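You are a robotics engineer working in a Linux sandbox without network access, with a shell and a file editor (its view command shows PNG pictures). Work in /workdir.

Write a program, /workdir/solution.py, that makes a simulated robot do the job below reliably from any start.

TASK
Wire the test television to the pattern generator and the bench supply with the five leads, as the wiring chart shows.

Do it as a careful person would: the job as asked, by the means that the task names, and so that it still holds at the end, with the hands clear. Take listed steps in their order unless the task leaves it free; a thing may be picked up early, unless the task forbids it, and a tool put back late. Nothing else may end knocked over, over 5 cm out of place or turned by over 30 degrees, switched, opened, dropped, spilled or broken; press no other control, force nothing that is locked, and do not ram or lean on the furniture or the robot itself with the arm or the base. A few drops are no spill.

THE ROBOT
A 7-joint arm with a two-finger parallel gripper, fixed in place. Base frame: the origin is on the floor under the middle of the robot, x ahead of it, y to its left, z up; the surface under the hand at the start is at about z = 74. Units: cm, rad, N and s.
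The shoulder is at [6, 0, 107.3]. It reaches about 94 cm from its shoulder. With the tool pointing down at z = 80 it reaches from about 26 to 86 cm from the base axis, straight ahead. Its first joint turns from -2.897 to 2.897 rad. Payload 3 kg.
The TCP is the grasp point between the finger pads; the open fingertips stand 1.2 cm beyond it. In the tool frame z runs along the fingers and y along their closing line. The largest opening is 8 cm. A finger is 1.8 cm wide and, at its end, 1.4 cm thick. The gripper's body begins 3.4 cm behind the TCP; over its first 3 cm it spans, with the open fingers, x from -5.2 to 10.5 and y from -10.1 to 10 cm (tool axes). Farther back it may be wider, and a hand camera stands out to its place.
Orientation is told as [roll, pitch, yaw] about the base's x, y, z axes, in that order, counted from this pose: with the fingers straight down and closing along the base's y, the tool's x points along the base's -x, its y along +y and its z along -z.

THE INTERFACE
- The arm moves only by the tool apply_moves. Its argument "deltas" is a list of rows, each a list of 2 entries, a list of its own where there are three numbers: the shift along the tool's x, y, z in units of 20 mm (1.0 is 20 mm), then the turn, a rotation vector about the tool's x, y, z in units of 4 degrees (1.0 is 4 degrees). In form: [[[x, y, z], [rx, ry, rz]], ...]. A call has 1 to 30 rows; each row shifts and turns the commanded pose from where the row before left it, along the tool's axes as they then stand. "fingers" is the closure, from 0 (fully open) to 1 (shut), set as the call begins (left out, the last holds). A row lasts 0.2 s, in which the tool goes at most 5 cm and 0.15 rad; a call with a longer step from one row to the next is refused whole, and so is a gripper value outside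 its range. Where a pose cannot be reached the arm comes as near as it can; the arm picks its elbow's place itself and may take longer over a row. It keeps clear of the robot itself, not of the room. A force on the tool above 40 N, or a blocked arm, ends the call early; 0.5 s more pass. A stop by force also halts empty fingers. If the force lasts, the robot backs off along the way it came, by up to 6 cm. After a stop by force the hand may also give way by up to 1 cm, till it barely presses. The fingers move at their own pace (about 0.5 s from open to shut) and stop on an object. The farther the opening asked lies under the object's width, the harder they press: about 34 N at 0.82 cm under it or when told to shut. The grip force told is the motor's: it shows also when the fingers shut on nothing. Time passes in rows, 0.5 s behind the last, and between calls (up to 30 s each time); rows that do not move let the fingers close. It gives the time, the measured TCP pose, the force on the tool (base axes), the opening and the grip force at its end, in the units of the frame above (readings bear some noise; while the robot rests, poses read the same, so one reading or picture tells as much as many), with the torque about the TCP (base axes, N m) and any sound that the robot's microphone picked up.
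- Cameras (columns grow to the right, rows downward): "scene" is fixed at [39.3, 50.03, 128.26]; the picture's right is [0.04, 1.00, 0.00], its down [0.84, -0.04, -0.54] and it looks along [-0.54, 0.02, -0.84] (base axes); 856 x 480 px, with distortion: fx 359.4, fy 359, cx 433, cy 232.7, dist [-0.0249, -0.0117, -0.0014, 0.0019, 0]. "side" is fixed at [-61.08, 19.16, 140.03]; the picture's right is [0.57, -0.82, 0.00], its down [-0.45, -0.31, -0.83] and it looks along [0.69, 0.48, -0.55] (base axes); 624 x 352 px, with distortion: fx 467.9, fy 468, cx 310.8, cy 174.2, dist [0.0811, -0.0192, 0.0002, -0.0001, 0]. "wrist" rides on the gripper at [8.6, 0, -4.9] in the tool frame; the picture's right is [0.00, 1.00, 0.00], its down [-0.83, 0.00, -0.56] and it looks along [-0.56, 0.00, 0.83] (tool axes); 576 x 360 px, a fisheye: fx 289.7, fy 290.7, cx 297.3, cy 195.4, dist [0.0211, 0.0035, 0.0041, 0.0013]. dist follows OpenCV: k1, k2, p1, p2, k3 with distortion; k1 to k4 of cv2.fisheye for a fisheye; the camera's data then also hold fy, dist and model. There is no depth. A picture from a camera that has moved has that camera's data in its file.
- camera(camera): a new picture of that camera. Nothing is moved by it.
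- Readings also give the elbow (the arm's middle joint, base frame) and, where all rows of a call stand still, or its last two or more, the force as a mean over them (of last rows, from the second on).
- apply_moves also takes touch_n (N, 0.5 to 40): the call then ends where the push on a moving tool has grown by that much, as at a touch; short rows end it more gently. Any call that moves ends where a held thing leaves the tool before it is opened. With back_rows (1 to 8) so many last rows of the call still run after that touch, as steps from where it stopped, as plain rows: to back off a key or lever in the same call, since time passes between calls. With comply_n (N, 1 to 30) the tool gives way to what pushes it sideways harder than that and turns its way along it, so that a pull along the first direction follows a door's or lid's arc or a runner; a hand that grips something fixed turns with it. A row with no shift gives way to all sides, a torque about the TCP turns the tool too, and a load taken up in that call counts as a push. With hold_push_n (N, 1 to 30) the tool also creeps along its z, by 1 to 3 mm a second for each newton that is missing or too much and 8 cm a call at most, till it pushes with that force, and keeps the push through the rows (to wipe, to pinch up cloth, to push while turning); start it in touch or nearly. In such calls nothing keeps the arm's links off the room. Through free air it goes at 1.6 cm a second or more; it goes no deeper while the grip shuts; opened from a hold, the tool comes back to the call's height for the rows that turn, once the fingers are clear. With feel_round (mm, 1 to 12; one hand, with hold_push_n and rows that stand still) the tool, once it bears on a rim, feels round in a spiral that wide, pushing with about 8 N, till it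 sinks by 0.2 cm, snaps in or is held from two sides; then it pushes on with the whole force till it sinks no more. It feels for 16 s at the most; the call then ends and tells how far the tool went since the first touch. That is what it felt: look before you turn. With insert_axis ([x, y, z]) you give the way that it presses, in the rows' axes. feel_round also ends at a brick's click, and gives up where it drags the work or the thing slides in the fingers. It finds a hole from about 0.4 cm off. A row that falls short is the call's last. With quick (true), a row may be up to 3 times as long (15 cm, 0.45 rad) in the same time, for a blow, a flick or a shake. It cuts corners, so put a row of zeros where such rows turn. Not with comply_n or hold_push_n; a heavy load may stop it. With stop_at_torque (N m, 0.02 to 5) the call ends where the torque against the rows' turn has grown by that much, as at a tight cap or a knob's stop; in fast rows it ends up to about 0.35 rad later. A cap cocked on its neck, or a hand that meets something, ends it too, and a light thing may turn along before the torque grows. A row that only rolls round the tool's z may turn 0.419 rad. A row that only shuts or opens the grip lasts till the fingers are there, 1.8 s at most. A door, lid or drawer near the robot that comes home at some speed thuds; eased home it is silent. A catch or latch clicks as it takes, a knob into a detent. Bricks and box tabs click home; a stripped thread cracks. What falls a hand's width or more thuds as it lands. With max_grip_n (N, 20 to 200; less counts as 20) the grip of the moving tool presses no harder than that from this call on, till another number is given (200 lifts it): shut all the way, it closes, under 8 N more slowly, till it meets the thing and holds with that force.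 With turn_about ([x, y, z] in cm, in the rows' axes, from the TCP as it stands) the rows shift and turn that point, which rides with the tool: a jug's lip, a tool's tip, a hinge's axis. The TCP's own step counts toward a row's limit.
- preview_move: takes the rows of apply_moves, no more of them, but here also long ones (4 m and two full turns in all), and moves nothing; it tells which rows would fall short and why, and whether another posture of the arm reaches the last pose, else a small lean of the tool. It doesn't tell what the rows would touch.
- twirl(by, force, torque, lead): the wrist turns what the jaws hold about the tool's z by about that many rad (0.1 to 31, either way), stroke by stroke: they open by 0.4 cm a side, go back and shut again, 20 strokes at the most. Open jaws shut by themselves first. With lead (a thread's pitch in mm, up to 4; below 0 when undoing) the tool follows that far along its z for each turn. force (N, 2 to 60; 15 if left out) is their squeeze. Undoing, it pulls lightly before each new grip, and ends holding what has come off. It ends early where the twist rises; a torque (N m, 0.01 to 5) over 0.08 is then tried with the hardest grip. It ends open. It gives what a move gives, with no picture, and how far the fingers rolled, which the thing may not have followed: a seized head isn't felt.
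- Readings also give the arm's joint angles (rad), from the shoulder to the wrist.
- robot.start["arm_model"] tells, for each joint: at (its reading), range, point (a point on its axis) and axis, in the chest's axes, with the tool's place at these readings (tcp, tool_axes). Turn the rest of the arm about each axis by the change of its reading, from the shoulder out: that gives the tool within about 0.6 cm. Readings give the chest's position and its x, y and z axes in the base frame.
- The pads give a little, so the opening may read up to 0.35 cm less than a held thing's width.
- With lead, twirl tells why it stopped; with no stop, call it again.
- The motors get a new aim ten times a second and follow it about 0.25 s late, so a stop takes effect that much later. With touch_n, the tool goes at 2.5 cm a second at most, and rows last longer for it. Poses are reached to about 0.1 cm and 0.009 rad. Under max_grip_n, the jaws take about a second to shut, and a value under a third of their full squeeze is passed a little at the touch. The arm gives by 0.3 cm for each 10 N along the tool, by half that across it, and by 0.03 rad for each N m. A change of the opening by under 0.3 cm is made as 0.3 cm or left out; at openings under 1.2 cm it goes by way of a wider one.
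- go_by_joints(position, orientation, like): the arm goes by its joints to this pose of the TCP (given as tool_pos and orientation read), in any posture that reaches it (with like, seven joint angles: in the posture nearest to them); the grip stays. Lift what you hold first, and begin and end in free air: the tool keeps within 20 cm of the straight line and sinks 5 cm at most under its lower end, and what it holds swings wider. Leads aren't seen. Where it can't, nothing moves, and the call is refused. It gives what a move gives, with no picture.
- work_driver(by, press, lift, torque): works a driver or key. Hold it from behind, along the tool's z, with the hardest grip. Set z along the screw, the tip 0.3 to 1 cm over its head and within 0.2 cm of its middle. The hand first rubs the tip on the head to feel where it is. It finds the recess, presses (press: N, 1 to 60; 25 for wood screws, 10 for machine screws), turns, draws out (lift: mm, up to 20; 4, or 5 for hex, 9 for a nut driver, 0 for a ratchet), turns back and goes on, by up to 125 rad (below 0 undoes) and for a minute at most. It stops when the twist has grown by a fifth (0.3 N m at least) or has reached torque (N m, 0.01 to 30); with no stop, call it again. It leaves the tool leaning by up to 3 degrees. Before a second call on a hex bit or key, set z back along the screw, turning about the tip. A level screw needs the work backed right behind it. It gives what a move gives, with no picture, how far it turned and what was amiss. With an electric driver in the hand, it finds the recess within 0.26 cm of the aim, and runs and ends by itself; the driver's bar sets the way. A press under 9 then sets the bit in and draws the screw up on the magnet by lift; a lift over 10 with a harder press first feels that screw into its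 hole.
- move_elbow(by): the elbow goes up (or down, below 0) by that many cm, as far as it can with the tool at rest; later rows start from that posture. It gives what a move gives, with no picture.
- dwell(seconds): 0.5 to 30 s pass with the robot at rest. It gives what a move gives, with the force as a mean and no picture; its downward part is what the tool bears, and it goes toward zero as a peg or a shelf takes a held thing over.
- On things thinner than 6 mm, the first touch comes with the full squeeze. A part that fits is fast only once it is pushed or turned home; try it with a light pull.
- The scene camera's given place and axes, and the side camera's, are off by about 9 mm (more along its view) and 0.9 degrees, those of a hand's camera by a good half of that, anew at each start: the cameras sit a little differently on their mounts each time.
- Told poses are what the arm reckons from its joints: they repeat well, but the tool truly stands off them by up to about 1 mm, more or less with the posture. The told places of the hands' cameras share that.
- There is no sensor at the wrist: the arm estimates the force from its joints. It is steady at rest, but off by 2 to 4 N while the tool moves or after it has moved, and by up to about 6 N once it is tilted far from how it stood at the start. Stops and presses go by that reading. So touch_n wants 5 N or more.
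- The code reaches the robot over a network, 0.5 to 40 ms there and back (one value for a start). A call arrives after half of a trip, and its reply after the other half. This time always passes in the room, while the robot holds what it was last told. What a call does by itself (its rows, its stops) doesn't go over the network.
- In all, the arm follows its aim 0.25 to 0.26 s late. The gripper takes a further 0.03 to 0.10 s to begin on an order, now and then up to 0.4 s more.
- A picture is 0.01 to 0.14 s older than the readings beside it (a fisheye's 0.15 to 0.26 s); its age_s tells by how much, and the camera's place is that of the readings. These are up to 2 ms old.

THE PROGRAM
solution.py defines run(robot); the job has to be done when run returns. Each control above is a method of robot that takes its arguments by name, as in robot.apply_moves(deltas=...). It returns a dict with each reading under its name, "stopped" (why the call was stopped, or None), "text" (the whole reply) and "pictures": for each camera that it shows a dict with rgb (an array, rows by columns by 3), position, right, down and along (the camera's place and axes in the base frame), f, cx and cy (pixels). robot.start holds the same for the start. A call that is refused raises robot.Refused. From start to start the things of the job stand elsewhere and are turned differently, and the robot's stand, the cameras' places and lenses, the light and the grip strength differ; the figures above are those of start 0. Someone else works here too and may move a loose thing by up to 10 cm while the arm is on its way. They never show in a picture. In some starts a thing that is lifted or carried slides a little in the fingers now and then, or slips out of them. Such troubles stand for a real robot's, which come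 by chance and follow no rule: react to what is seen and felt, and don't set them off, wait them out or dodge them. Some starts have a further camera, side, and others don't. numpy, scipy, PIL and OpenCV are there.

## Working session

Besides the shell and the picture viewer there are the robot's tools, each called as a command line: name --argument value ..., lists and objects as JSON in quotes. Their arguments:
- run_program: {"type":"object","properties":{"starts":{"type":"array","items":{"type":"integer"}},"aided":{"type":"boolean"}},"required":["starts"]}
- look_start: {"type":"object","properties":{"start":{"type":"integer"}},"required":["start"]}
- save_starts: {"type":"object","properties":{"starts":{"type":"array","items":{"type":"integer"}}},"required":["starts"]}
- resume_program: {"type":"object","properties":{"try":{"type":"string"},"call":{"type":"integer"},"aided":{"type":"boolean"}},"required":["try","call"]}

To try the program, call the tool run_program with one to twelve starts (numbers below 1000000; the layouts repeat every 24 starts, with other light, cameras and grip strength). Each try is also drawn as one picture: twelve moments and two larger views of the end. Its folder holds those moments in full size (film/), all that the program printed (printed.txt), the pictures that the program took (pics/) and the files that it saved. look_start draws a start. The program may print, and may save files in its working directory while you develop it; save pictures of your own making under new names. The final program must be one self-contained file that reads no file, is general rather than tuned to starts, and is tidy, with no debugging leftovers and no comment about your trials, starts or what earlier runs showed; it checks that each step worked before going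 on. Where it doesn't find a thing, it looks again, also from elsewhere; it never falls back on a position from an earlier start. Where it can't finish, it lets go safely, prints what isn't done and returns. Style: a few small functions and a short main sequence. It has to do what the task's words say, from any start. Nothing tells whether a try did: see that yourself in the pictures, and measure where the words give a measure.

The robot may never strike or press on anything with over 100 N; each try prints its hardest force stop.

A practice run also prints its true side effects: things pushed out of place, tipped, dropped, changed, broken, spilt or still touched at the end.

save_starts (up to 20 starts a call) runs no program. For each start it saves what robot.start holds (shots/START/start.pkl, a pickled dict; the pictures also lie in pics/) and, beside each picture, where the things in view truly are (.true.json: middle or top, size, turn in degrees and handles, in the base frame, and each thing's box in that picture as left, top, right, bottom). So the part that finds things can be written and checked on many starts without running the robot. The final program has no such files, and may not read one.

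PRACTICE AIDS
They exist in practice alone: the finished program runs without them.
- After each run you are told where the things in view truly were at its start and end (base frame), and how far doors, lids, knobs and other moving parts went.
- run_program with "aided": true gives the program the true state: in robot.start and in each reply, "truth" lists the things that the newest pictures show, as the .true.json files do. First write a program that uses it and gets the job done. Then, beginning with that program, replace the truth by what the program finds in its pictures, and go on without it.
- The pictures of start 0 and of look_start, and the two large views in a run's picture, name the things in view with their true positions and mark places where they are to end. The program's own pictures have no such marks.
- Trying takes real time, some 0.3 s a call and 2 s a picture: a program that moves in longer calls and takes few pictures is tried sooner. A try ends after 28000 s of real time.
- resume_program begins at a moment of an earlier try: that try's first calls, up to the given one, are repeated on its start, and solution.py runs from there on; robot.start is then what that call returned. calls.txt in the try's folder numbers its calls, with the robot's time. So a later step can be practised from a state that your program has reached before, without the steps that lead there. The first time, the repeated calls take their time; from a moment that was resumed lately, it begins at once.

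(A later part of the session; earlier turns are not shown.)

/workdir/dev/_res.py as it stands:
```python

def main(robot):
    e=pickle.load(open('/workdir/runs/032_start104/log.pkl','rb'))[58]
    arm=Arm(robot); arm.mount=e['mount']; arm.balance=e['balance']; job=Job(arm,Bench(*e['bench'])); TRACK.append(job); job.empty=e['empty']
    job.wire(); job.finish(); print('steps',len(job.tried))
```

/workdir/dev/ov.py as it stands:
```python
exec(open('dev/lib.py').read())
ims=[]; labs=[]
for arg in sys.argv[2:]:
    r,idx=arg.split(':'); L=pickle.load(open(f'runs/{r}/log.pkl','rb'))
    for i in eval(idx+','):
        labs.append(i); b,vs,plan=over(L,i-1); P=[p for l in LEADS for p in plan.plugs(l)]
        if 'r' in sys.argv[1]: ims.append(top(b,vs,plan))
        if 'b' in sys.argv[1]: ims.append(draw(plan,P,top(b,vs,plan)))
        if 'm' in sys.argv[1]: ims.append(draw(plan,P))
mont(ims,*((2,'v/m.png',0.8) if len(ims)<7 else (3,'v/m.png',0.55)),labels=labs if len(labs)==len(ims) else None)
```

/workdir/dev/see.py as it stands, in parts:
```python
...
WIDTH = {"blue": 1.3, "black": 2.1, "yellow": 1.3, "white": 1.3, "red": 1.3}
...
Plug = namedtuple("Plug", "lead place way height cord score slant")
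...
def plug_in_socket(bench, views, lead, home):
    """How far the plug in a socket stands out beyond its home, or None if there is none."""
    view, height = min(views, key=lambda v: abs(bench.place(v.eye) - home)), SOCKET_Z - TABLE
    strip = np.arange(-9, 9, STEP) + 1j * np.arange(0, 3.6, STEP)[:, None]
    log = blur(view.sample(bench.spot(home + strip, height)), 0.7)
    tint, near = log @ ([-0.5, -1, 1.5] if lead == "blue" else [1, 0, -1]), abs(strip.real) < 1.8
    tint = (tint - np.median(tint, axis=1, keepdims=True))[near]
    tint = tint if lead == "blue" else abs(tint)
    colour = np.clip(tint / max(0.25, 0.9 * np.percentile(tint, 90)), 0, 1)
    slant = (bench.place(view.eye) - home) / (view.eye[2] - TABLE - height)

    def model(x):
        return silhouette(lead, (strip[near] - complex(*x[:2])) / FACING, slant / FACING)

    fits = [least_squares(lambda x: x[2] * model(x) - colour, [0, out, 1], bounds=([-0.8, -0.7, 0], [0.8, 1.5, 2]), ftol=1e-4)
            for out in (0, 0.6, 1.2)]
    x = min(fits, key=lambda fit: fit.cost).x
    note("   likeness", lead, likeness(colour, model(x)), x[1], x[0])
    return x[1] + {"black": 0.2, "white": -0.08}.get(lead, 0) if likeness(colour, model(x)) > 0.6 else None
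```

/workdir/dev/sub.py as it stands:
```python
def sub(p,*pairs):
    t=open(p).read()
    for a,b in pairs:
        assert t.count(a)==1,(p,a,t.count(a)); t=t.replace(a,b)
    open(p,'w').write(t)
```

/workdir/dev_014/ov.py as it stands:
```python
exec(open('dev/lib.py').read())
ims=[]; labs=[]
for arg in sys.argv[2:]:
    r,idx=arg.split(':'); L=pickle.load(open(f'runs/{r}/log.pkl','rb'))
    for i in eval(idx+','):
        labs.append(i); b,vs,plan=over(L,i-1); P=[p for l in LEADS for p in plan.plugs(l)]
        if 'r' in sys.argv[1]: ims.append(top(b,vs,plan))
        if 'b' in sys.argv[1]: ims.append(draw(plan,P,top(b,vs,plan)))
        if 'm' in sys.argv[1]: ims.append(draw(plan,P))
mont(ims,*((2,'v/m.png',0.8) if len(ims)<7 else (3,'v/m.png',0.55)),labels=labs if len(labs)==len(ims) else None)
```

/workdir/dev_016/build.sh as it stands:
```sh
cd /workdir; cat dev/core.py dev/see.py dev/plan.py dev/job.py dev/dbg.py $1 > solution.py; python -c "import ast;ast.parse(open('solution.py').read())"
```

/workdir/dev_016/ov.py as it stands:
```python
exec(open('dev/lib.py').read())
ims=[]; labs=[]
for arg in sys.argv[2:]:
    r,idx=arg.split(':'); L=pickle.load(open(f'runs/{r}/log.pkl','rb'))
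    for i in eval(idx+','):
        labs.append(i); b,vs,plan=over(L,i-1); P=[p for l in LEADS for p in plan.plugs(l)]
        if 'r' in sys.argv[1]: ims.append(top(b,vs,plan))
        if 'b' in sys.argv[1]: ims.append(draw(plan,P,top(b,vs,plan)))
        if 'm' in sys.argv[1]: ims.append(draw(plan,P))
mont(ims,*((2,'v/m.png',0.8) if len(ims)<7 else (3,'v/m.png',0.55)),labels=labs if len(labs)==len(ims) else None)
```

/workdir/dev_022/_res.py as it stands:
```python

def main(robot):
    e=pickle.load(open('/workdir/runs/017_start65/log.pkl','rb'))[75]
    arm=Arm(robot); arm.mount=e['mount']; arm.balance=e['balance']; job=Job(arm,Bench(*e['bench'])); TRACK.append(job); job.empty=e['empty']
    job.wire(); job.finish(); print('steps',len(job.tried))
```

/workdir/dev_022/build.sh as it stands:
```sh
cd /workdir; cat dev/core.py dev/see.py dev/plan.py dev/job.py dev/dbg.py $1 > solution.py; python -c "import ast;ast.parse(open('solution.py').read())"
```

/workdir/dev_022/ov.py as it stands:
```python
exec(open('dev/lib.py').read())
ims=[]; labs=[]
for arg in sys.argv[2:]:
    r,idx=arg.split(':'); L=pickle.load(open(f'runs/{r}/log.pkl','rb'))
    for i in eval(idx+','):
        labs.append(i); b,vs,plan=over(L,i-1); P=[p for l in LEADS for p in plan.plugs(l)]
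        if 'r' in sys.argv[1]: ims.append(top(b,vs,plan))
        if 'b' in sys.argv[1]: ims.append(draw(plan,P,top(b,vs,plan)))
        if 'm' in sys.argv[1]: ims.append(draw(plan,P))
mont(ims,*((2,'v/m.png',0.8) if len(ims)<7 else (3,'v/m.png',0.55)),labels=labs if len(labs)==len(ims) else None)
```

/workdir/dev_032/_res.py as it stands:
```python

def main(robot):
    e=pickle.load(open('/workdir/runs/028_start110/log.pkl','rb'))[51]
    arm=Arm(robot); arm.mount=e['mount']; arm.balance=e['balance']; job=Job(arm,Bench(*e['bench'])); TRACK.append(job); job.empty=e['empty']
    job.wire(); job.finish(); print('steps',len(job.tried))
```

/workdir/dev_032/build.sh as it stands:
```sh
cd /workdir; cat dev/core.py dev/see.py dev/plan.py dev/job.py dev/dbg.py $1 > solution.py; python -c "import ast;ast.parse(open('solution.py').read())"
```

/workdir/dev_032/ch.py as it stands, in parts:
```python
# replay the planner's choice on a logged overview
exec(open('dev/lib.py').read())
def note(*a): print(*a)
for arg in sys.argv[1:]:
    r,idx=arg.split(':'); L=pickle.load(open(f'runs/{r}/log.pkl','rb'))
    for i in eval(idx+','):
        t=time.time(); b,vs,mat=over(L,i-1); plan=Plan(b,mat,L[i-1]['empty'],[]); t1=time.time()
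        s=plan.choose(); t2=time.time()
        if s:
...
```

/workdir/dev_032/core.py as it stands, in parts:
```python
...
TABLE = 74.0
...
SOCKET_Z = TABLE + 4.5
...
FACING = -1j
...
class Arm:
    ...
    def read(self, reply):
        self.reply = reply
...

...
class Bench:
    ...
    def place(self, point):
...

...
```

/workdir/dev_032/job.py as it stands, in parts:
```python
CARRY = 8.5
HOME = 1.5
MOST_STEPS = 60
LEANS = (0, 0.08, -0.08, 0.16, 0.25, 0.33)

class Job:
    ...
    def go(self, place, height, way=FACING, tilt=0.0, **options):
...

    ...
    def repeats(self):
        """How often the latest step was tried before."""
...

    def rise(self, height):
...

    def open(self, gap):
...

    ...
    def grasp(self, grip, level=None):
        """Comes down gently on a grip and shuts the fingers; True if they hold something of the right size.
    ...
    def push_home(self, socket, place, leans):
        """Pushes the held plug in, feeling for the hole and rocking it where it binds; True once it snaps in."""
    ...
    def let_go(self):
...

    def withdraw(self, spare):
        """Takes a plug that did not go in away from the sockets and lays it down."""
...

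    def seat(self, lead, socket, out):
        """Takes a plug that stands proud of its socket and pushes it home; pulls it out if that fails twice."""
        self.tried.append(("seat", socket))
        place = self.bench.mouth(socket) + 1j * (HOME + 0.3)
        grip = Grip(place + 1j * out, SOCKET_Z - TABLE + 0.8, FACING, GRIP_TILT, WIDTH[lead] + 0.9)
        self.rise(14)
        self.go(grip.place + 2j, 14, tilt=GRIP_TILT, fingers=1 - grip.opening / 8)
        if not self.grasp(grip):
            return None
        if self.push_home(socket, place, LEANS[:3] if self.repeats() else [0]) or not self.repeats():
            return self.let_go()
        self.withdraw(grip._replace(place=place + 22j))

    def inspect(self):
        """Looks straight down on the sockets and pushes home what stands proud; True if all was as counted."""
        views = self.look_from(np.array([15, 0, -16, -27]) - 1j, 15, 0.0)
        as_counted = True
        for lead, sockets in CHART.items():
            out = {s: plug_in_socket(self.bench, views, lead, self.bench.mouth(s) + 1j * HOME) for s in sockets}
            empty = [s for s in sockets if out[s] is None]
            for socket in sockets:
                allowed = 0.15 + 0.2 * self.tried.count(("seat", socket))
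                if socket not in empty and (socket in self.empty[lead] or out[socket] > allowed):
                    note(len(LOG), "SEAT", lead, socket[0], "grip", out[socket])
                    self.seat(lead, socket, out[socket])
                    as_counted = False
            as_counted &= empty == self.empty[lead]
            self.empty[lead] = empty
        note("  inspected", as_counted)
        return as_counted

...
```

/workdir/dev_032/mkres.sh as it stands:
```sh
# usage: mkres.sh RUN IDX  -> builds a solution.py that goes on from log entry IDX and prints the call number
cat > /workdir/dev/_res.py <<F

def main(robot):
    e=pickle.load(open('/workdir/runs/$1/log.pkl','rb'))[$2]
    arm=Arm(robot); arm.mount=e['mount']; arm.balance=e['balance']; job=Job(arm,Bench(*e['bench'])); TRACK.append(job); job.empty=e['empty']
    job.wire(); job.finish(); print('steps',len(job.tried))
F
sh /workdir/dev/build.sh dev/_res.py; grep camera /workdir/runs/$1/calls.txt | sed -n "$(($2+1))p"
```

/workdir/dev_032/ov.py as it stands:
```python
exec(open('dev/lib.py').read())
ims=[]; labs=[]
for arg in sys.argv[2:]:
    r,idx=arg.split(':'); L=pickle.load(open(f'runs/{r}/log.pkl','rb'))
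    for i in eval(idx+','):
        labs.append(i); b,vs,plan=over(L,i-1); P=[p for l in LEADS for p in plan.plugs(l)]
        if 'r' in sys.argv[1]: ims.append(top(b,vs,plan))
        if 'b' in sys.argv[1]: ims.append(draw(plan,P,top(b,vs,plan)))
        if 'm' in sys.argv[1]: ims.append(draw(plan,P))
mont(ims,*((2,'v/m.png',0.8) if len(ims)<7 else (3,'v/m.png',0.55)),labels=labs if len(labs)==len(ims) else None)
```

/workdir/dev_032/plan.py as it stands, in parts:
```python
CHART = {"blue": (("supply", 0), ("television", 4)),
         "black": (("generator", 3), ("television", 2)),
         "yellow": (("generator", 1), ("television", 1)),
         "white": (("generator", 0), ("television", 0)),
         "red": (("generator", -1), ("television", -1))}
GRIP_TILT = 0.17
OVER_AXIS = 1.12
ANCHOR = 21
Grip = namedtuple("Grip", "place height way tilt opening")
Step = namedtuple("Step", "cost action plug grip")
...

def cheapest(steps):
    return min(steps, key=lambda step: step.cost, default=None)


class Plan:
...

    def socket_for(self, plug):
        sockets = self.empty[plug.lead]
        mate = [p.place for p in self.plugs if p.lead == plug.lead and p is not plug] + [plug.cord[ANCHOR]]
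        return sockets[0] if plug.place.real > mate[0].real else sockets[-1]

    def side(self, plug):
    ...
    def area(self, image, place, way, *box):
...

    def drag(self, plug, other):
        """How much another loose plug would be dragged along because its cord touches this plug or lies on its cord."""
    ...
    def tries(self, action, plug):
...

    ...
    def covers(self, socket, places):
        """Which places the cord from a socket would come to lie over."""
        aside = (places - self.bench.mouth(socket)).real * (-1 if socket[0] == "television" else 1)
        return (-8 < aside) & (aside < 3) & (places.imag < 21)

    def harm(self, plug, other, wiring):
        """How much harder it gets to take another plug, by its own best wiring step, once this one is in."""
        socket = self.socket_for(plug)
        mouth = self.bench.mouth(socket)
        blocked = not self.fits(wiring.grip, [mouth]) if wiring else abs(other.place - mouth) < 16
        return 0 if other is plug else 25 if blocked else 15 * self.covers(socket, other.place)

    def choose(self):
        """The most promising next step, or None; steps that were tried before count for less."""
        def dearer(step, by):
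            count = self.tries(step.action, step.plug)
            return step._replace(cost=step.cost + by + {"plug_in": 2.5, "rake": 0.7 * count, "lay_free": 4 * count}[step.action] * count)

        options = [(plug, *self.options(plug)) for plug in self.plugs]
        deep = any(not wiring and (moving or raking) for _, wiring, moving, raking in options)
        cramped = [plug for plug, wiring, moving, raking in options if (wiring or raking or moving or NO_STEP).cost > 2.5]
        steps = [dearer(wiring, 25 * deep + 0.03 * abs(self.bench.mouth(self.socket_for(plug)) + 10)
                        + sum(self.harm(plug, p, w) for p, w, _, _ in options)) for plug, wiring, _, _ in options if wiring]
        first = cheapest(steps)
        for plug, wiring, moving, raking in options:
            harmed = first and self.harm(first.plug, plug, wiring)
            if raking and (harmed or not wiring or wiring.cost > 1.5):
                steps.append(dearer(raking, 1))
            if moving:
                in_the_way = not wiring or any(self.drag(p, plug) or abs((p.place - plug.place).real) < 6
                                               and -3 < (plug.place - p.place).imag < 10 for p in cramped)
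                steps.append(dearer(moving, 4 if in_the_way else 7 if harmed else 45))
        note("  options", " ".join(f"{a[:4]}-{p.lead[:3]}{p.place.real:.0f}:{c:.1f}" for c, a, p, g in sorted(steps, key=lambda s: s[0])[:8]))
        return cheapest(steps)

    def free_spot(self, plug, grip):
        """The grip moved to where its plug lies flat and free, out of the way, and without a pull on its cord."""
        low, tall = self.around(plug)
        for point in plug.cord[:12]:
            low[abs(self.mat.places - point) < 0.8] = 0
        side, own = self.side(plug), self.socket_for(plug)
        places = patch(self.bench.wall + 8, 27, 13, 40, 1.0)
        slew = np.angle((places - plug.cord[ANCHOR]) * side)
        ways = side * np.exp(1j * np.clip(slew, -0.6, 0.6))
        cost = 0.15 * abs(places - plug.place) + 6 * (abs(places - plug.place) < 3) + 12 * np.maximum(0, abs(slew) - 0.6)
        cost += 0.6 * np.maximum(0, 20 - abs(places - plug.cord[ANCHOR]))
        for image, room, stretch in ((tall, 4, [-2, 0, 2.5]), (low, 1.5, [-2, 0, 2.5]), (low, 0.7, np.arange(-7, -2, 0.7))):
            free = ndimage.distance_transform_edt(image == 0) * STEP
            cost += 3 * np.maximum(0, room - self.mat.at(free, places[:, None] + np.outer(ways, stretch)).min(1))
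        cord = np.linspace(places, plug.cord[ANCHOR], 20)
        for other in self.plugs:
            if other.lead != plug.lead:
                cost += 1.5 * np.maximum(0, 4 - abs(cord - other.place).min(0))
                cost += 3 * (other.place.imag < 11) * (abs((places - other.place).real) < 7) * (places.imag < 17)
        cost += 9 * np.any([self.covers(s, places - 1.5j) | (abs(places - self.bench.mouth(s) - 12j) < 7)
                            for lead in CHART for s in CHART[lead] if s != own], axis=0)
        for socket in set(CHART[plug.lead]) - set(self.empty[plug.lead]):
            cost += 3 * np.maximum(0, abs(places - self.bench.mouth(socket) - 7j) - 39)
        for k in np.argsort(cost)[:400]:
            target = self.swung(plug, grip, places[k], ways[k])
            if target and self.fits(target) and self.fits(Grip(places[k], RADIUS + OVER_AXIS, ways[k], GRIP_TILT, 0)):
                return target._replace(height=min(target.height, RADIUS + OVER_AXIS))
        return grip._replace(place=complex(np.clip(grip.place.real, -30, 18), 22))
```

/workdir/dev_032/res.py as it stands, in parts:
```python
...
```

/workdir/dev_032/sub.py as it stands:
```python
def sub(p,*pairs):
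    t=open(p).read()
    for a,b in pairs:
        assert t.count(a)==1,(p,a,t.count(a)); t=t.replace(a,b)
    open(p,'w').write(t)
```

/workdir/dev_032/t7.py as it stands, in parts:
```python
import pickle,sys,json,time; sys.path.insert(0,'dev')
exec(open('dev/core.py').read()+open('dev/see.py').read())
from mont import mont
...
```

```bash
cd /workdir && cat > /tmp/ed.py <<'EOF'
exec(open('dev/sub.py').read())
sub('dev/see.py',('{"black": 0.2, "white": -0.08}','{"black": 0.25, "white": -0.08}'))
sub('dev/plan.py',
('''def cheapest(steps):''','''def in_socket(bench, lead, socket, out=0.0):
    """A plug that sits in a socket, with its cord arching towards the middle of the bench, and the grip on it."""
    mouth, inward = bench.mouth(socket), 1 if socket[0] == "television" else -1
    cord = np.linspace(mouth + 5j, mouth + 17j + 11 * inward, ANCHOR + 1)
    plug = Plug(lead, mouth + 1j * (HOME + out), FACING, SOCKET_Z - TABLE, cord, 1, 0)
    return plug, Grip(plug.place + 0.3j, plug.height + 0.8, FACING, GRIP_TILT, WIDTH[lead] + 0.9)


def cheapest(steps):'''),
('''ANCHOR = 21
''','''HOME = 1.5
ANCHOR = 21
'''),
('''        return 0 if other is plug else 25 if blocked else 15 * self.covers(socket, other.place)
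''','''        shut_in = other.place.imag < 10.5 and abs((other.place - mouth).real) < 12
        return 0 if other is plug else 25 if blocked else 15 * (shut_in or self.covers(socket, other.place))

    def unplugging(self, plug):
        """The step that takes out the latest of the plugs whose cords arch over a loose one, or None."""
        over = [(lead, s) for lead in CHART for s in CHART[lead] if lead != plug.lead and s not in self.empty[lead]
                and (self.covers(s, plug.place) or abs(self.bench.mouth(s) + 7j - plug.place) < 8)]
        if not over:
            return None
        latest = {socket: k for k, (_, socket) in enumerate(self.tried)}
        lead, socket = max(over, key=lambda pair: latest.get(pair[1], 0))
        failures = sum(s == self.socket_for(plug) for _, s in self.tried[latest.get(socket, 0):])
        cost = max(5, 16 - 4 * failures) + 12 * self.tried.count(("unplug", socket))
        return Step(cost, "unplug", *in_socket(self.bench, lead, socket))
'''),
('''                steps.append(dearer(moving, 4 if in_the_way else 7 if harmed else 45))
''','''                steps.append(dearer(moving, 4 if in_the_way else 7 if harmed else 45))
            if not wiring or self.tries("plug_in", plug):
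                steps += filter(None, [self.unplugging(plug)])
'''),
('''        cost += 0.6 * np.maximum(0, 20 - abs(places - plug.cord[ANCHOR]))
''','''        cost += 0.6 * np.maximum(0, abs(abs(places - plug.cord[ANCHOR]) - 21.7) - 1.7)
'''),
('''    def socket_for(self, plug):
        sockets = self.empty[plug.lead]
''','''    def socket_for(self, plug):
        if plug.height == SOCKET_Z - TABLE:
            return min(CHART[plug.lead], key=lambda s: abs(self.bench.mouth(s) - plug.place))
        sockets = self.empty[plug.lead]
'''),
('''        for socket in set(CHART[plug.lead]) - set(self.empty[plug.lead]):''','''        for socket in set(CHART[plug.lead]) - {own, *self.empty[plug.lead]}:'''))
s=open('dev/job.py').read()
a=s.index('    def seat(self'); b=s.index('    def inspect(self')
s=s[:a]+'''    def take_in_socket(self, grip):
        self.rise(14)
        self.go(grip.place + 2j, 14, tilt=GRIP_TILT, fingers=1 - grip.opening / 8)
        return self.grasp(grip)

    def unplug(self, plug, grip):
        """Pulls a plug out of its socket and lays it aside."""
        socket, spare = self.plan.socket_for(plug), self.plan.free_spot(plug, grip)
        if self.take_in_socket(grip):
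            self.empty[plug.lead] = [s for s in CHART[plug.lead] if s == socket or s in self.empty[plug.lead]]
            self.withdraw(spare)

    def seat(self, lead, socket, out):
        """Takes a plug that stands proud of its socket and pushes it home; pulls it out if that failed twice."""
        self.tried.append(("seat", socket))
        plug, grip = in_socket(self.bench, lead, socket, out)
        if self.repeats() % 3 == 2:
            self.unplug(plug, grip)
        elif self.take_in_socket(grip):
            self.push_home(socket, grip.place - 1j * out, LEANS[:3] if self.repeats() else [0])
            self.let_go()

'''+s[b:]
s=s.replace('HOME = 1.5\n','').replace('allowed = 0.15 + 0.2 * self.tried.count(("seat", socket))','allowed = min(0.45, 0.11 + 0.15 * self.tried.count(("seat", socket)))')
s=s.replace('''            empty = [s for s in sockets if out[s] is None]
            for socket in sockets:
''','''            counted, self.empty[lead] = self.empty[lead], [s for s in sockets if out[s] is None]
            as_counted &= counted == self.empty[lead]
            for socket in sockets:
''').replace('''                if socket not in empty and (socket in self.empty[lead] or out[socket] > allowed):''','''                if out[socket] is not None and (socket in counted or out[socket] > allowed):''').replace('''            as_counted &= empty == self.empty[lead]
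            self.empty[lead] = empty
''','')
open('dev/job.py','w').write(s)
EOF
python /tmp/ed.py; sed -n '/def inspect/,/def all_in/p' dev/job.py; python dev/res.py 032 | cut -c1-260 | grep -v "^96"; grep -v "likeness\|options\|^tool_pos\|^orient\|^force\|^wrist\|^finger\|^joint\|^elbow\|resync\|  elbow\|short\|unwind" runs/032_start107/notes.txt | grep -B7 -A3 "at 4[0-9] N\|pop" | cut -c1-150
```

```text
    def inspect(self):
        """Looks straight down on the sockets and pushes home what stands proud; True if all was as counted."""
        views = self.look_from(np.array([15, 0, -16, -27]) - 1j, 15, 0.0)
        as_counted = True
        for lead, sockets in CHART.items():
            out = {s: plug_in_socket(self.bench, views, lead, self.bench.mouth(s) + 1j * HOME) for s in sockets}
            counted, self.empty[lead] = self.empty[lead], [s for s in sockets if out[s] is None]
            as_counted &= counted == self.empty[lead]
            for socket in sockets:
                allowed = min(0.45, 0.11 + 0.15 * self.tried.count(("seat", socket)))
                if out[socket] is not None and (socket in counted or out[socket] > allowed):
                    note(len(LOG), "SEAT", lead, socket[0], "grip", out[socket])
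                    self.seat(lead, socket, out[socket])
                    as_counted = False
        note("  inspected", as_counted)
        return as_counted

    def all_in(self):
start100 18 Rbla Rbla red whi yel bla!27#F27 Lred Lwhi blu bla yel whi red blu Rbla Rbla Rbla bla
start101 16 Lblu Rbla Rwhi Rbla yel red blu yel Lred Lblu whi bla red whi bla blu
start102 18 Rwhi Rbla blu yel Lblu Rbla Lwhi Rbla Lbla Lbla bla whi red whi blu yel red bla
start103 19 Lred Rwhi Lwhi Rbla Rbla Rbla Rwhi Rbla yel whi red bla blu bla Lwhi blu yel whi red
start104 17 Rbla Rwhi Rbla Rbla Lbla Lblu Rwhi red whi yel bla blu blu bla whi red yel
start105 18 Rwhi Rwhi Rbla blu whi red yel Rbla Lred bla red Lblu whi yel Rbla bla blu SEATblu73?
start106 23 Rwhi Rwhi Lyel Lblu Rbla Rbla Rbla Lbla Lwhi Lwhi Lblu Rbla bla blu whi red yel red yel SEATblu73? blu bla whi
start107 28 Rbla Rbla Rbla Rbla Lyel Lred Rwhi Lblu Lbla Rwhi Rwhi blu whi red yel bla blu red Lyel Lwhi Lyel Lwhi bla!85? red Rbla bla yel whi
start96 58 Rwhi Rbla Lblu Rbla red blu yel Rbla Lwhi Rbla Lbla SEATyel46? Lblu Lbla SEATblu62? Rbla Lbla whi yel SEATblu97? blu bla Lblu blu Lbla red bla!138 whi bla!153 Lbla!160 bla!166 bla!173 bla!180 bla!187 Lbla!194 bla!201 bla!208 bla!215 Lbla? Lyel!234 y
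start97 16 Rbla Rwhi Lbla Rwhi Lwhi Rbla red whi blu yel bla blu whi yel red bla
start98 19 Rwhi Rbla Lblu Lred Rbla#F21 red blu yel Rbla Lwhi bla whi red Lblu Lbla whi blu~ bla~ yel
start99 16 Rwhi Lwhi Rbla Lred Lwhi Rbla red whi blu bla red yel whi yel bla blu
```

```bash
cd /workdir && F="likeness\|options\|^tool_pos\|^orient\|^force\|^wrist\|^finger\|^joint\|^elbow\|resync\|  elbow\|unwind"; grep -v "$F" runs/032_start107/notes.txt | awk '/^7[0-9] LAY/,/^10[0-9] /' | cut -c1-140 | head -48; echo; grep -v "$F" runs/032_start100/notes.txt | grep -A12 "^27 " | cut -c1-140;  grep -v "$F" runs/032_start98/notes.txt | grep -A3 "^21 " | cut -c1-140; grep -n "49" runs/032_start107/calls.txt | grep -i "N\b" | head; python dev/ov.py r 032_start107:$(grep -E "^[0-9]+ [A-Z]" runs/032_start107/notes.txt | awk '{print $1}' | sed -n '12p;17,25p' | tr '\n' ',')
```

```text
71 LAY_FREE yellow (-21.1+26.1j) grip (-0.3+0j) 1.62 0.17 2.2
  close (0.12+0.14j) 0.4 0.99
  down (-20.7+26.1j) 1.77 F [-1  1 -1] gap 2.26 
  shut (-20.7+26.1j) 1.77 F [-1  1 -1] gap 1.15 
  target (-23.7+27j) 175.44
  carried (-23.6+26.9j) 8.64 F [-2  2  0] gap 1.15 
t 667.9 bla(-20,17)0.75 yel(-24,27)0.99 whi(-32,26)0.99 {'black', 'red'}
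  inspected True
78 LAY_FREE white (-32.3+26.3j) grip (-0.3-0j) 1.5 0 2.2
  close (-0.3-0.07j) 0.07 0.97
  down (-32.1+26j) 1.51 F [0 1 0] gap 2.18 
  shut (-32.1+26.1j) 1.5 F [0 1 0] gap 1.15 
  target (-37.7+13j) 1.06
  carried (-37.7+13.1j) 8.46 F [-1  1 -2] gap 1.15 
t 705.6 bla(-21,17)0.78 yel(-24,27)0.99 whi(-38,13)0.98 {'black', 'red'}
  inspected True
85 PLUG_IN black (-20.6+16.6j) grip (-0.8-0j) 1.77 0.17 3.0
  close (0.06+0.05j) -0.6 0.75
  down (-19.9+16.3j) 1.82 F [-1  0  0] gap 2.96 
  shut (-19.9+16.3j) 1.83 F [ 0  0 -1] gap 2.04 
  carried (-19.6+9.3j) 8.55 F [-3  2 -2] gap 2.18 
  pre (-19.6+3.7j) 5.76 F [-1 -1  0] gap 2.18 
  feel (-19.1+1.1j) 6.06 F [-5  0  0] gap 0.26 row 5: it sank and bears again, or is held from two sides; 
  short (0.45-1.21j)
  more (-19.1+1.1j) 6.05 F [-7 -4  3] gap 0.26 row 9: F changed by as much as was aske
  short (0.44-1.22j)
t 763.6 bla(-20,9)0.98 yel(-24,27)0.99 whi(-38,13)0.99 {'red'}
  inspected False
t 780.4 bla(-20,9)0.98 yel(-24,27)0.99 whi(-38,13)0.99 red(-37,23)0.99 
99 PLUG_IN red (-36.6+22.9j) grip (-0.3+0j) 1.62 0.17 2.2
  close (0.02+0.08j) 0.33 0.98
  down (-36.3+22.8j) 2.09 F [-2  2  0] gap 2.15 
  level (-36.3+22.8j) 1.37 F [-2  1  4] gap 1.26 
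  shut (-36.3+22.8j) 1.37 F [-2  0  4] gap 1.18 
  carried (-30.7+8.8j) 8.6 F [-3  0 -2] gap 1.18 
  pre (-30.6+3.7j) 5.39 F [-3  0 -1] gap 1.18 
  feel (-30.7+1.7j) 5.26 F [-4  0 -2] gap 1.18 row 5: it sank and bears again, or is held from two sides;  heard: snap
  short (-0.04-0.1j)
t 819.5 bla(-20,10)0.98 yel(-24,27)0.99 whi(-38,13)0.98 
103 RAKE black (-19.7+9.6j) grip (-3.7+1.2j) 1.5 0.35 2.18

27 PLUG_IN black (-27.3+9.8j) grip (-0.3-0.6j) 1.77 0.17 4.16
  close (-0.04-0.02j) 1.19 0.77
  down (-27.2+10.4j) 1.77 F [0 0 0] gap 4.19 
  shut (-27.2+10.4j) 1.78 F [-1 -1  0] gap 3.04 row 1: F passed its limit at 40 N (the 
t 200.2 blu(-33,12)0.99 blu(19,13)0.99 bla(23,9)0.99 bla(-27,10)0.93 yel(-26,27)0.99 whi(-39,9)0.99 red(-27,17)0.99 
30 LAY_FREE red (-27.2+16.7j) grip (-0.3+0j) 1.62 0.17 2.2
  close (0.14-0.11j) 0.44 0.98
  down (-26.9+16.7j) 1.67 F [-1  1  0] gap 2.2 
  shut (-26.9+16.7j) 1.68 F [-1  1  1] gap 1.15 
  target (-29.7+19j) -176.43
  carried (-29.6+19j) 8.57 F [-1  0  0] gap 1.15 
t 228.1 blu(-33,12)0.99 blu(19,13)0.99 bla(23,8)0.99 bla(-27,10)0.93 yel(-26,27)0.99 whi(-39,9)0.98 red(-30,19)0.99 
33 LAY_FREE white (-39.3+8.9j) grip (-0.3-1.7j) 1.62 0.17 5.68
21 RAKE black (21.2+5.8j) grip (-4.4-1.2j) 1.5 0.35 6.03
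  down (16.9+4.5j) 1.43 F [-1 -4  3] gap 0.0 row 4: F passed its limit at 40 N (the 
  raked (16.9+10.6j) 1.51 F [-1 -1  1] gap 0.0 
t 158.2 blu(-26,12)0.99 blu(23,19)0.99 bla(21,11)0.99 bla(-30,9)0.98 yel(-19,23)0.99 yel(31,24)0.99 whi(12,12)0.98 whi(-39,10)0.98 red(-31,2Traceback (most recent call last):
  File "/workdir/dev/ov.py", line 5, in <module>
    for i in eval(idx+','):
             ~~~~^^^^^^^^^
  File "<string>", line 1
    37,57,61,65,68,71,78,85,99,103,,
                                   ^
SyntaxError: invalid syntax
```

View /workdir/v/m.png

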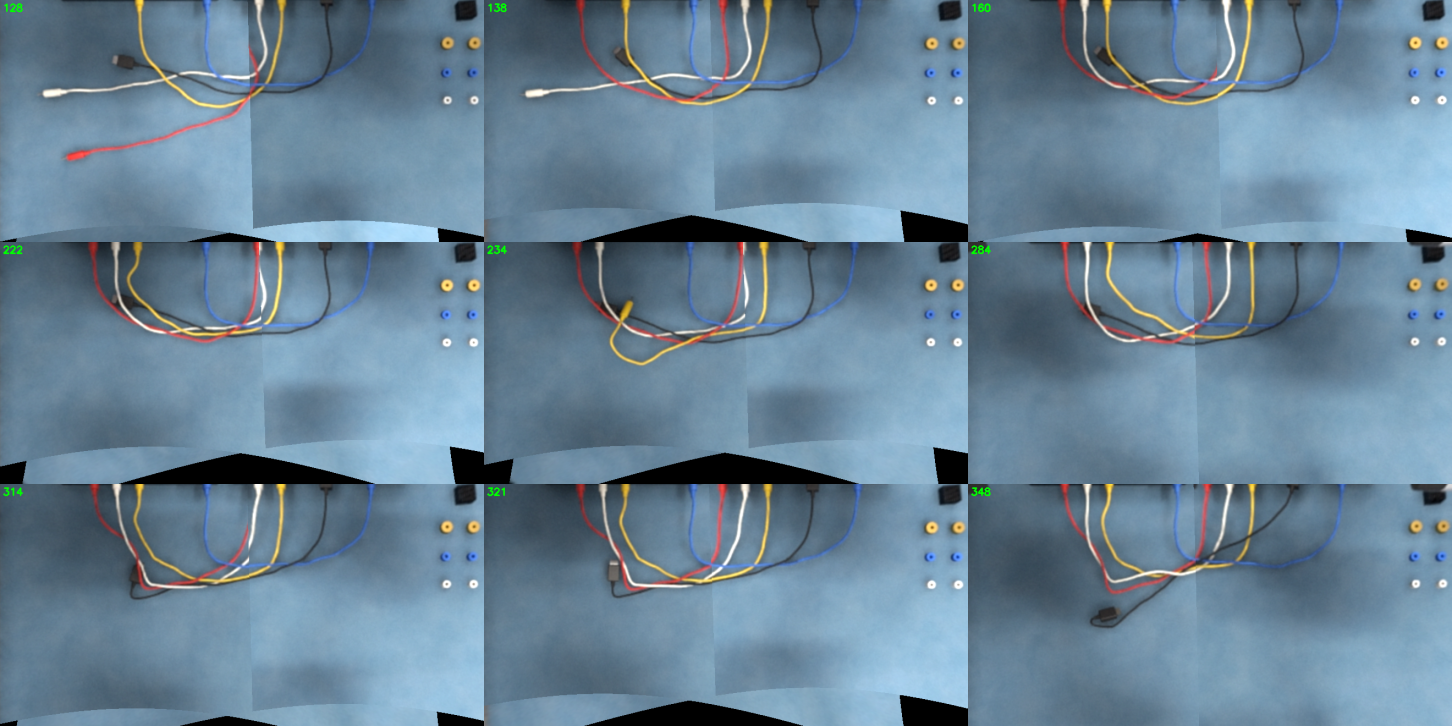

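```bash
cd /workdir && python dev/ov.py r 032_start107:37,57,61,65,68,71,78,85,99; grep -E "^  options|^[0-9]+ [A-Z]" runs/032_start107/notes.txt | awk '/^53 /,/^85 /' | cut -c1-170;  grep -A14 "^85 " runs/032_start107/notes.txt | grep -c . ; grep -n "40 N" runs/032_start107/notes.txt | cut -c1-150
```

```text
53 PLUG_IN black (26.7+32.9j) grip (-0.3-0j) 1.62 0.17 3.0
  options plug-blu18:0.9 plug-red-29:1.1 lay_-whi-38:4.0 lay_-yel-23:6.2 plug-bla-21:11.2 lay_-bla-21:14.9 plug-whi-38:15.5 plug-yel-23:17.6
57 PLUG_IN blue (17.8+14.9j) grip (-0.3-0j) 1.62 0.17 2.2
  options plug-red-29:0.9 lay_-yel-23:4.0 lay_-whi-38:4.0 plug-bla-21:11.5 lay_-bla-21:15.2 plug-yel-23:15.4 plug-whi-38:15.5 lay_-red-29:45.2
61 PLUG_IN red (-29.1+28.4j) grip (-0.3-0j) 1.62 0.17 2.2
  options lay_-yel-23:4.0 lay_-whi-38:4.2 plug-bla-20:11.3 lay_-bla-20:15.0 plug-yel-23:15.4 plug-whi-38:15.7
65 LAY_FREE yellow (-22.8+23.6j) grip (-0.3-0j) 1.62 0.17 2.2
  options lay_-whi-38:4.0 plug-bla-20:11.9 plug-whi-38:15.5 lay_-bla-20:15.7 plug-yel-21:25.6 lay_-yel-21:49.2
68 LAY_FREE white (-38+12.5j) grip (-0.3-0j) 1.62 0.17 2.2
  options lay_-yel-21:8.0 lay_-whi-32:8.2 plug-bla-21:12.0 plug-yel-21:15.4 lay_-bla-21:15.7 plug-whi-32:16.7
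71 LAY_FREE yellow (-21.1+26.1j) grip (-0.3+0j) 1.62 0.17 2.2
  options lay_-whi-32:8.2 plug-bla-20:12.0 lay_-bla-20:15.8 plug-yel-24:16.1 plug-whi-32:16.8 lay_-yel-24:61.7
78 LAY_FREE white (-32.3+26.3j) grip (-0.3-0j) 1.5 0 2.2
  options plug-bla-21:12.6 plug-yel-24:16.1 lay_-bla-21:16.3 plug-whi-38:16.5 lay_-whi-38:20.9 lay_-yel-24:61.7
85 PLUG_IN black (-20.6+16.6j) grip (-0.8-0j) 1.77 0.17 3.0
15
```

View /workdir/v/m.png

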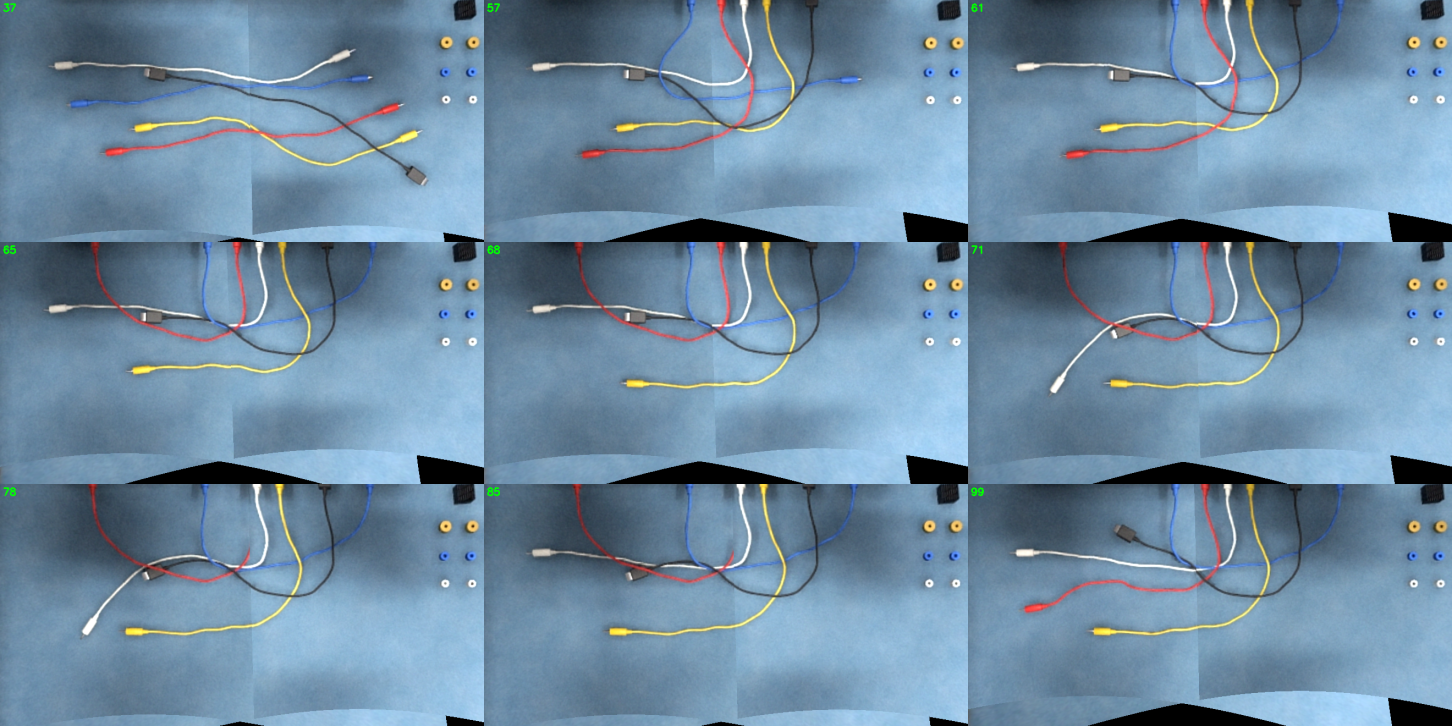

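```bash
cd /workdir && cat > /tmp/ed.py <<'EOF'
exec(open('dev/sub.py').read())
sub('dev/plan.py',
('return (-8 < aside) & (aside < 3) & (places.imag < 21)','return (-14 < aside) & (aside < 3) & (places.imag < 21)'),
('''                and (self.covers(s, plug.place) or abs(self.bench.mouth(s) + 7j - plug.place) < 8)]''',
'''                and abs((self.bench.mouth(s) - plug.place).real) < 14
                and self.area(self.mat.colours[lead], plug.place, 1, -4, 4, -4, 4) > 1.2]'''),
('"lay_free": 4 * count}','"lay_free": 7 * count}'),
('''                in_the_way = not wiring or any(self.drag(p, plug) or abs((p.place - plug.place).real) < 6
                                               and -3 < (plug.place - p.place).imag < 10 for p in cramped)
''','''                in_the_way = not wiring or any(self.hinders(plug, other) for other in cramped)
'''),
('''    def unplugging(self''','''    def hinders(self, plug, other):
        """Whether a plug lies close to another one or where that is to be raked, or its cord lies against it."""
        apart, room = plug.place - other.place, 10 if other.place.imag < DEEP else 4
        return self.drag(other, plug) > 0 or abs(apart.real) < 6 and -3 < apart.imag < room

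    def unplugging(self'''),
('other.place.imag < 10.5 and','other.place.imag < DEEP and'),
('HOME = 1.5\n','HOME = 1.5\nDEEP = 10.5\n'))
EOF
python /tmp/ed.py; python dev/ch.py 032_start96:20,24,28,39,138,153 032_start107:57,61,65 | cut -c1-190; sh dev/mkres.sh 032_start96 137
```

```text
  options plug-red16:0.6 plug-blu-29:0.7 lay_-blu-29:4.6 lay_-whi-38:4.7 lay_-bla23:6.2 rake-bla-28:6.4 plug-whi12:8.0 lay_-whi12:11.7
032_start96 20 plug_in red (16.5+16.8j) (16.2+16.8j) 2.2 spot (10.7+29.9j) set() t 1.2 0.7 0.1
  options plug-blu-29:0.4 lay_-blu-29:4.3 lay_-whi-38:4.7 rake-bla-28:6.4 lay_-bla23:7.1 plug-whi12:8.0 lay_-whi12:11.7 plug-blu19:15.9
032_start96 24 plug_in blue (-28.5+13.2j) (-28.2+13.1j) 2.2 spot (-23.8+23.9j) set() t 1.0 0.5 0.1
  options rake-bla-28:1.9 lay_-whi-38:4.7 lay_-bla23:7.2 plug-whi13:8.2 plug-bla-28:8.8 lay_-whi13:11.9 lay_-bla-28:12.6 plug-blu23:15.9
032_start96 28 rake black (-27.9+8.8j) (-23.6+7.1j) 3.1 spot (-32.2+14.5j) set() t 1.1 0.6 0.1
  options lay_-blu23:4.0 lay_-bla23:4.0 lay_-yel18:9.2 lay_-whi12:12.1 plug-whi12:33.4 lay_-bla-28:34.0 plug-blu23:40.9 lay_-whi-38:45.0
032_start96 39 lay_free blue (23.5+32.5j) (23.2+32.3j) 2.2 spot (19.7+28.9j) set() t 1.3 0.5 0.1
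  options plug-bla-24:19.7 lay_-bla-24:23.4 plug-whi-39:25.5 lay_-whi-39:45.0
032_start96 138 plug_in black (-23.7+10.5j) (-25.7+12.6j) 8 spot (-23+25.7j) {'black'} t 1.3 0.1 0.1
  options plug-bla-24:16.4 lay_-bla-24:20.1
032_start96 153 plug_in black (-23.8+10.6j) (-25.3+13.2j) 8 spot (-22.5+25.6j) {'black', 'yellow'} t 1.2 0.1 0.1
  options plug-blu18:0.9 lay_-whi-38:4.0 plug-bla-21:11.2 lay_-bla-21:14.9 plug-whi-38:15.5 plug-red-29:16.1 plug-yel-23:17.6 lay_-blu18:45.1
032_start107 57 plug_in blue (17.8+14.9j) (17.5+14.9j) 2.2 spot (16.7+18j) set() t 1.3 0.3 0.1
  options lay_-whi-38:4.0 plug-bla-21:11.5 lay_-bla-21:15.2 plug-yel-23:15.4 plug-whi-38:15.5 plug-red-29:15.9 lay_-yel-23:45.0 lay_-red-29:45.2
032_start107 61 lay_free white (-38+12.5j) (-37.7+12.5j) 2.2 spot (-32.7+23.9j) set() t 1.1 0.3 0.1
  options lay_-whi-38:4.2 plug-bla-20:11.3 lay_-bla-20:15.0 plug-yel-23:15.4 plug-whi-38:15.7 lay_-yel-23:45.0
032_start107 65 lay_free white (-38+12.5j) (-37.7+12.4j) 2.2 spot (-32.7+24.8j) set() t 1.1 0.2 0.1
600 962.7 s camera
```

```bash
cd /workdir && cat > /tmp/ed.py <<'EOF'
exec(open('dev/sub.py').read())
sub('dev/plan.py',('if not wiring or self.tries("plug_in", plug):','if not wiring or wiring.cost > 13 or self.tries("plug_in", plug):'))
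EOF
python /tmp/ed.py; python dev/ch.py 032_start96:48,64,128,138,153 032_start107:85 | cut -c1-190;  sh dev/mkres.sh 032_start96 152
```

```text
  options lay_-blu23:4.0 lay_-bla27:7.0 lay_-yel18:9.5 unpl-yel-23:16.0 plug-whi12:25.3 plug-blu23:40.9 lay_-whi12:45.0 lay_-whi-38:45.0
032_start96 48 lay_free blue (23.5+32.5j) (23.2+32.3j) 2.2 spot (19.7+28.9j) {'black', 'yellow'} t 1.4 0.4 0.1
  options rake-bla-25:2.4 lay_-bla25:8.0 unpl-yel-23:16.0 plug-whi12:25.3 plug-yel17:26.0 lay_-bla-25:39.1 plug-blu20:40.9 lay_-blu20:45.0
032_start96 64 rake black (-24.9+9.6j) (-19.7+9.5j) 2.2 spot (-18.1+19.6j) {'yellow'} t 1.7 0.7 0.2
  options unpl-yel-23:16.0 lay_-bla-26:38.0 lay_-whi-39:45.4 lay_-red-35:46.5 plug-whi-39:51.0 plug-red-35:52.1
032_start96 128 unplug yellow (-23.4+1.6j) (-23.4+1.9j) 2.2 spot (-31.8+22.9j) set() t 1.7 0.3 0.1
  options unpl-yel-23:16.0 plug-bla-24:19.7 lay_-bla-24:23.4 plug-whi-39:25.5 lay_-whi-39:45.0
032_start96 138 unplug yellow (-23.4+1.6j) (-23.4+1.9j) 2.2 spot (-30.8+23.9j) {'black'} t 1.6 0.2 0.1
  options unpl-yel-23:16.0 plug-bla-24:16.4 lay_-bla-24:20.1
032_start96 153 unplug yellow (-23.4+1.6j) (-23.4+1.9j) 2.2 spot (-30.8+23.9j) {'black', 'yellow'} t 1.6 0.1 0.1
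  options lay_-whi-38:4.9 plug-bla-21:12.6 plug-yel-24:16.1 lay_-bla-21:16.3 plug-whi-38:16.5 lay_-yel-24:45.7
032_start107 85 lay_free white (-38.1+12.8j) (-37.8+12.8j) 2.2 spot (-36.7+16j) {'red', 'black'} t 1.3 0.2 0.1
649 1030.9 s camera
```

```bash
cd /workdir && sed -i "s/job.empty=e\['empty'\]/job.empty=e['empty']; job.tried=[('plug_in',('television',k)) for k in (1,4,-1,0)]/" dev/_res.py && sh dev/build.sh dev/_res.py && tail -4 solution.py | cut -c1-260
```

```text
def main(robot):
    e=pickle.load(open('/workdir/runs/032_start96/log.pkl','rb'))[152]
    arm=Arm(robot); arm.mount=e['mount']; arm.balance=e['balance']; job=Job(arm,Bench(*e['bench'])); TRACK.append(job); job.empty=e['empty']; job.tried=[('plug_in',('television',k)) for k in (1,4,-1,0)]
    job.wire(); job.finish(); print('steps',len(job.tried))
```

resume_program --try "032_start96" --call 649

```text
start 96: the program ran to its end; ended at 1235 s after 139 calls; force stops 0; side effects: none; picture: runs/034_start96/film.png
truly, at the start (base frame, cm): blue power lead middle [5.8, 61.7, 74.3]; blue power plug middle [-19.6, 63.2, 74.6], turned 87.0 degrees; blue power plug middle [31.3, 60.5, 74.6], turned -93.0 degrees; black digital lead middle [6.8, 68.3, 74.3]; black digital plug middle [-18.6, 67.3, 74.6], turned 92.0 degrees; black digital plug middle [32.2, 69.3, 74.6], turned -88.0 degrees; yellow video lead middle [12.3, 51.9, 74.3]; yellow video plug middle [-13.3, 51.8, 74.6], turned 89.0 degrees; yellow video plug middle [38.0, 51.9, 74.6], turned -90.0 degrees; white audio lead middle [17.3, 65.4, 74.3]; white audio plug middle [-8.3, 66.0, 74.6], turned 89.0 degrees; white audio plug middle [43.0, 65.0, 74.6], turned -91.0 degrees; red audio lead middle [12.7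, 51.4, 74.4]; red audio plug middle [-12.4, 56.8, 74.6], turned 83.0 degrees; red audio plug middle [37.7, 45.4, 74.6], turned -103.0 degrees
truly, at the end (base frame, cm): blue power lead middle [2.3, 61.4, 76.3]; blue power plug middle [-14.3, 71.7, 78.5], turned 1.0 degrees; blue power plug middle [16.4, 71.7, 78.5], turned 0.0 degrees; black digital lead middle [7.9, 60.9, 76.1]; black digital plug middle [-6.9, 71.6, 78.5], turned 0.0 degrees; black digital plug middle [23.8, 71.6, 78.6], turned 0.0 degrees; yellow video lead middle [12.9, 60.2, 75.9]; yellow video plug middle [0.5, 71.9, 78.5], turned 0.0 degrees; yellow video plug middle [27.5, 71.9, 78.5], turned 1.0 degrees; white audio lead middle [17.9, 60.4, 75.9]; white audio plug middle [4.2, 71.9, 78.5], turned 0.0 degrees; white audio plug middle [31.2, 71.9, 78.5], turned 0.0 degrees; red audio lead middle [21.0, 60.3, 76.0]; red audio plug middle [7.9, 71.9, 78.5], turned 0.0 degrees; red audio plug middle [34.9, 71.9, 78.5], turned 0.0 degrees
steps 9
```

```bash
cd /workdir && grep -E "^  options|^[0-9]+ [A-Z]|inspected" runs/034_start96/notes.txt | cut -c1-170; python dev/ov.py r 034_start96:$(grep -E "^[0-9]+ [A-Z]" runs/034_start96/notes.txt | grep -v SEAT | awk '{print $1}' | paste -sd,)
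```

```text
  inspected True
  options unpl-whi-27:16.0 lay_-bla-24:68.0
2 UNPLUG white (-27.1+1.6j) grip (-0.3-0j) 5.3 0.17 2.2
  inspected True
  options unpl-yel-23:16.0 plug-bla-24:18.6 plug-whi-38:18.7 lay_-bla-24:22.4 lay_-whi-38:45.4
8 UNPLUG yellow (-23.4+1.6j) grip (-0.3-0j) 5.3 0.17 2.2
  options plug-bla-24:0.3 plug-whi-38:18.6 plug-yel-31:28.6 lay_-bla-24:45.0 lay_-whi-38:45.3 lay_-yel-31:45.7
14 PLUG_IN black (-23.6+10.7j) grip (-0.3-0j) 1.62 0.17 3.0
  options plug-whi-39:3.2 plug-yel-31:3.6 unpl-bla-20:16.0 lay_-whi-39:45.2 lay_-yel-31:45.7
18 PLUG_IN white (-38.5+13.4j) grip (-0.3-0.6j) 1.62 0.17 3.36
  inspected True
  options plug-yel-31:3.9 unpl-bla-20:16.0 lay_-yel-31:46.0
22 PLUG_IN yellow (-31.1+24.5j) grip (-0.3-0j) 1.62 0.17 2.2
  inspected True
```

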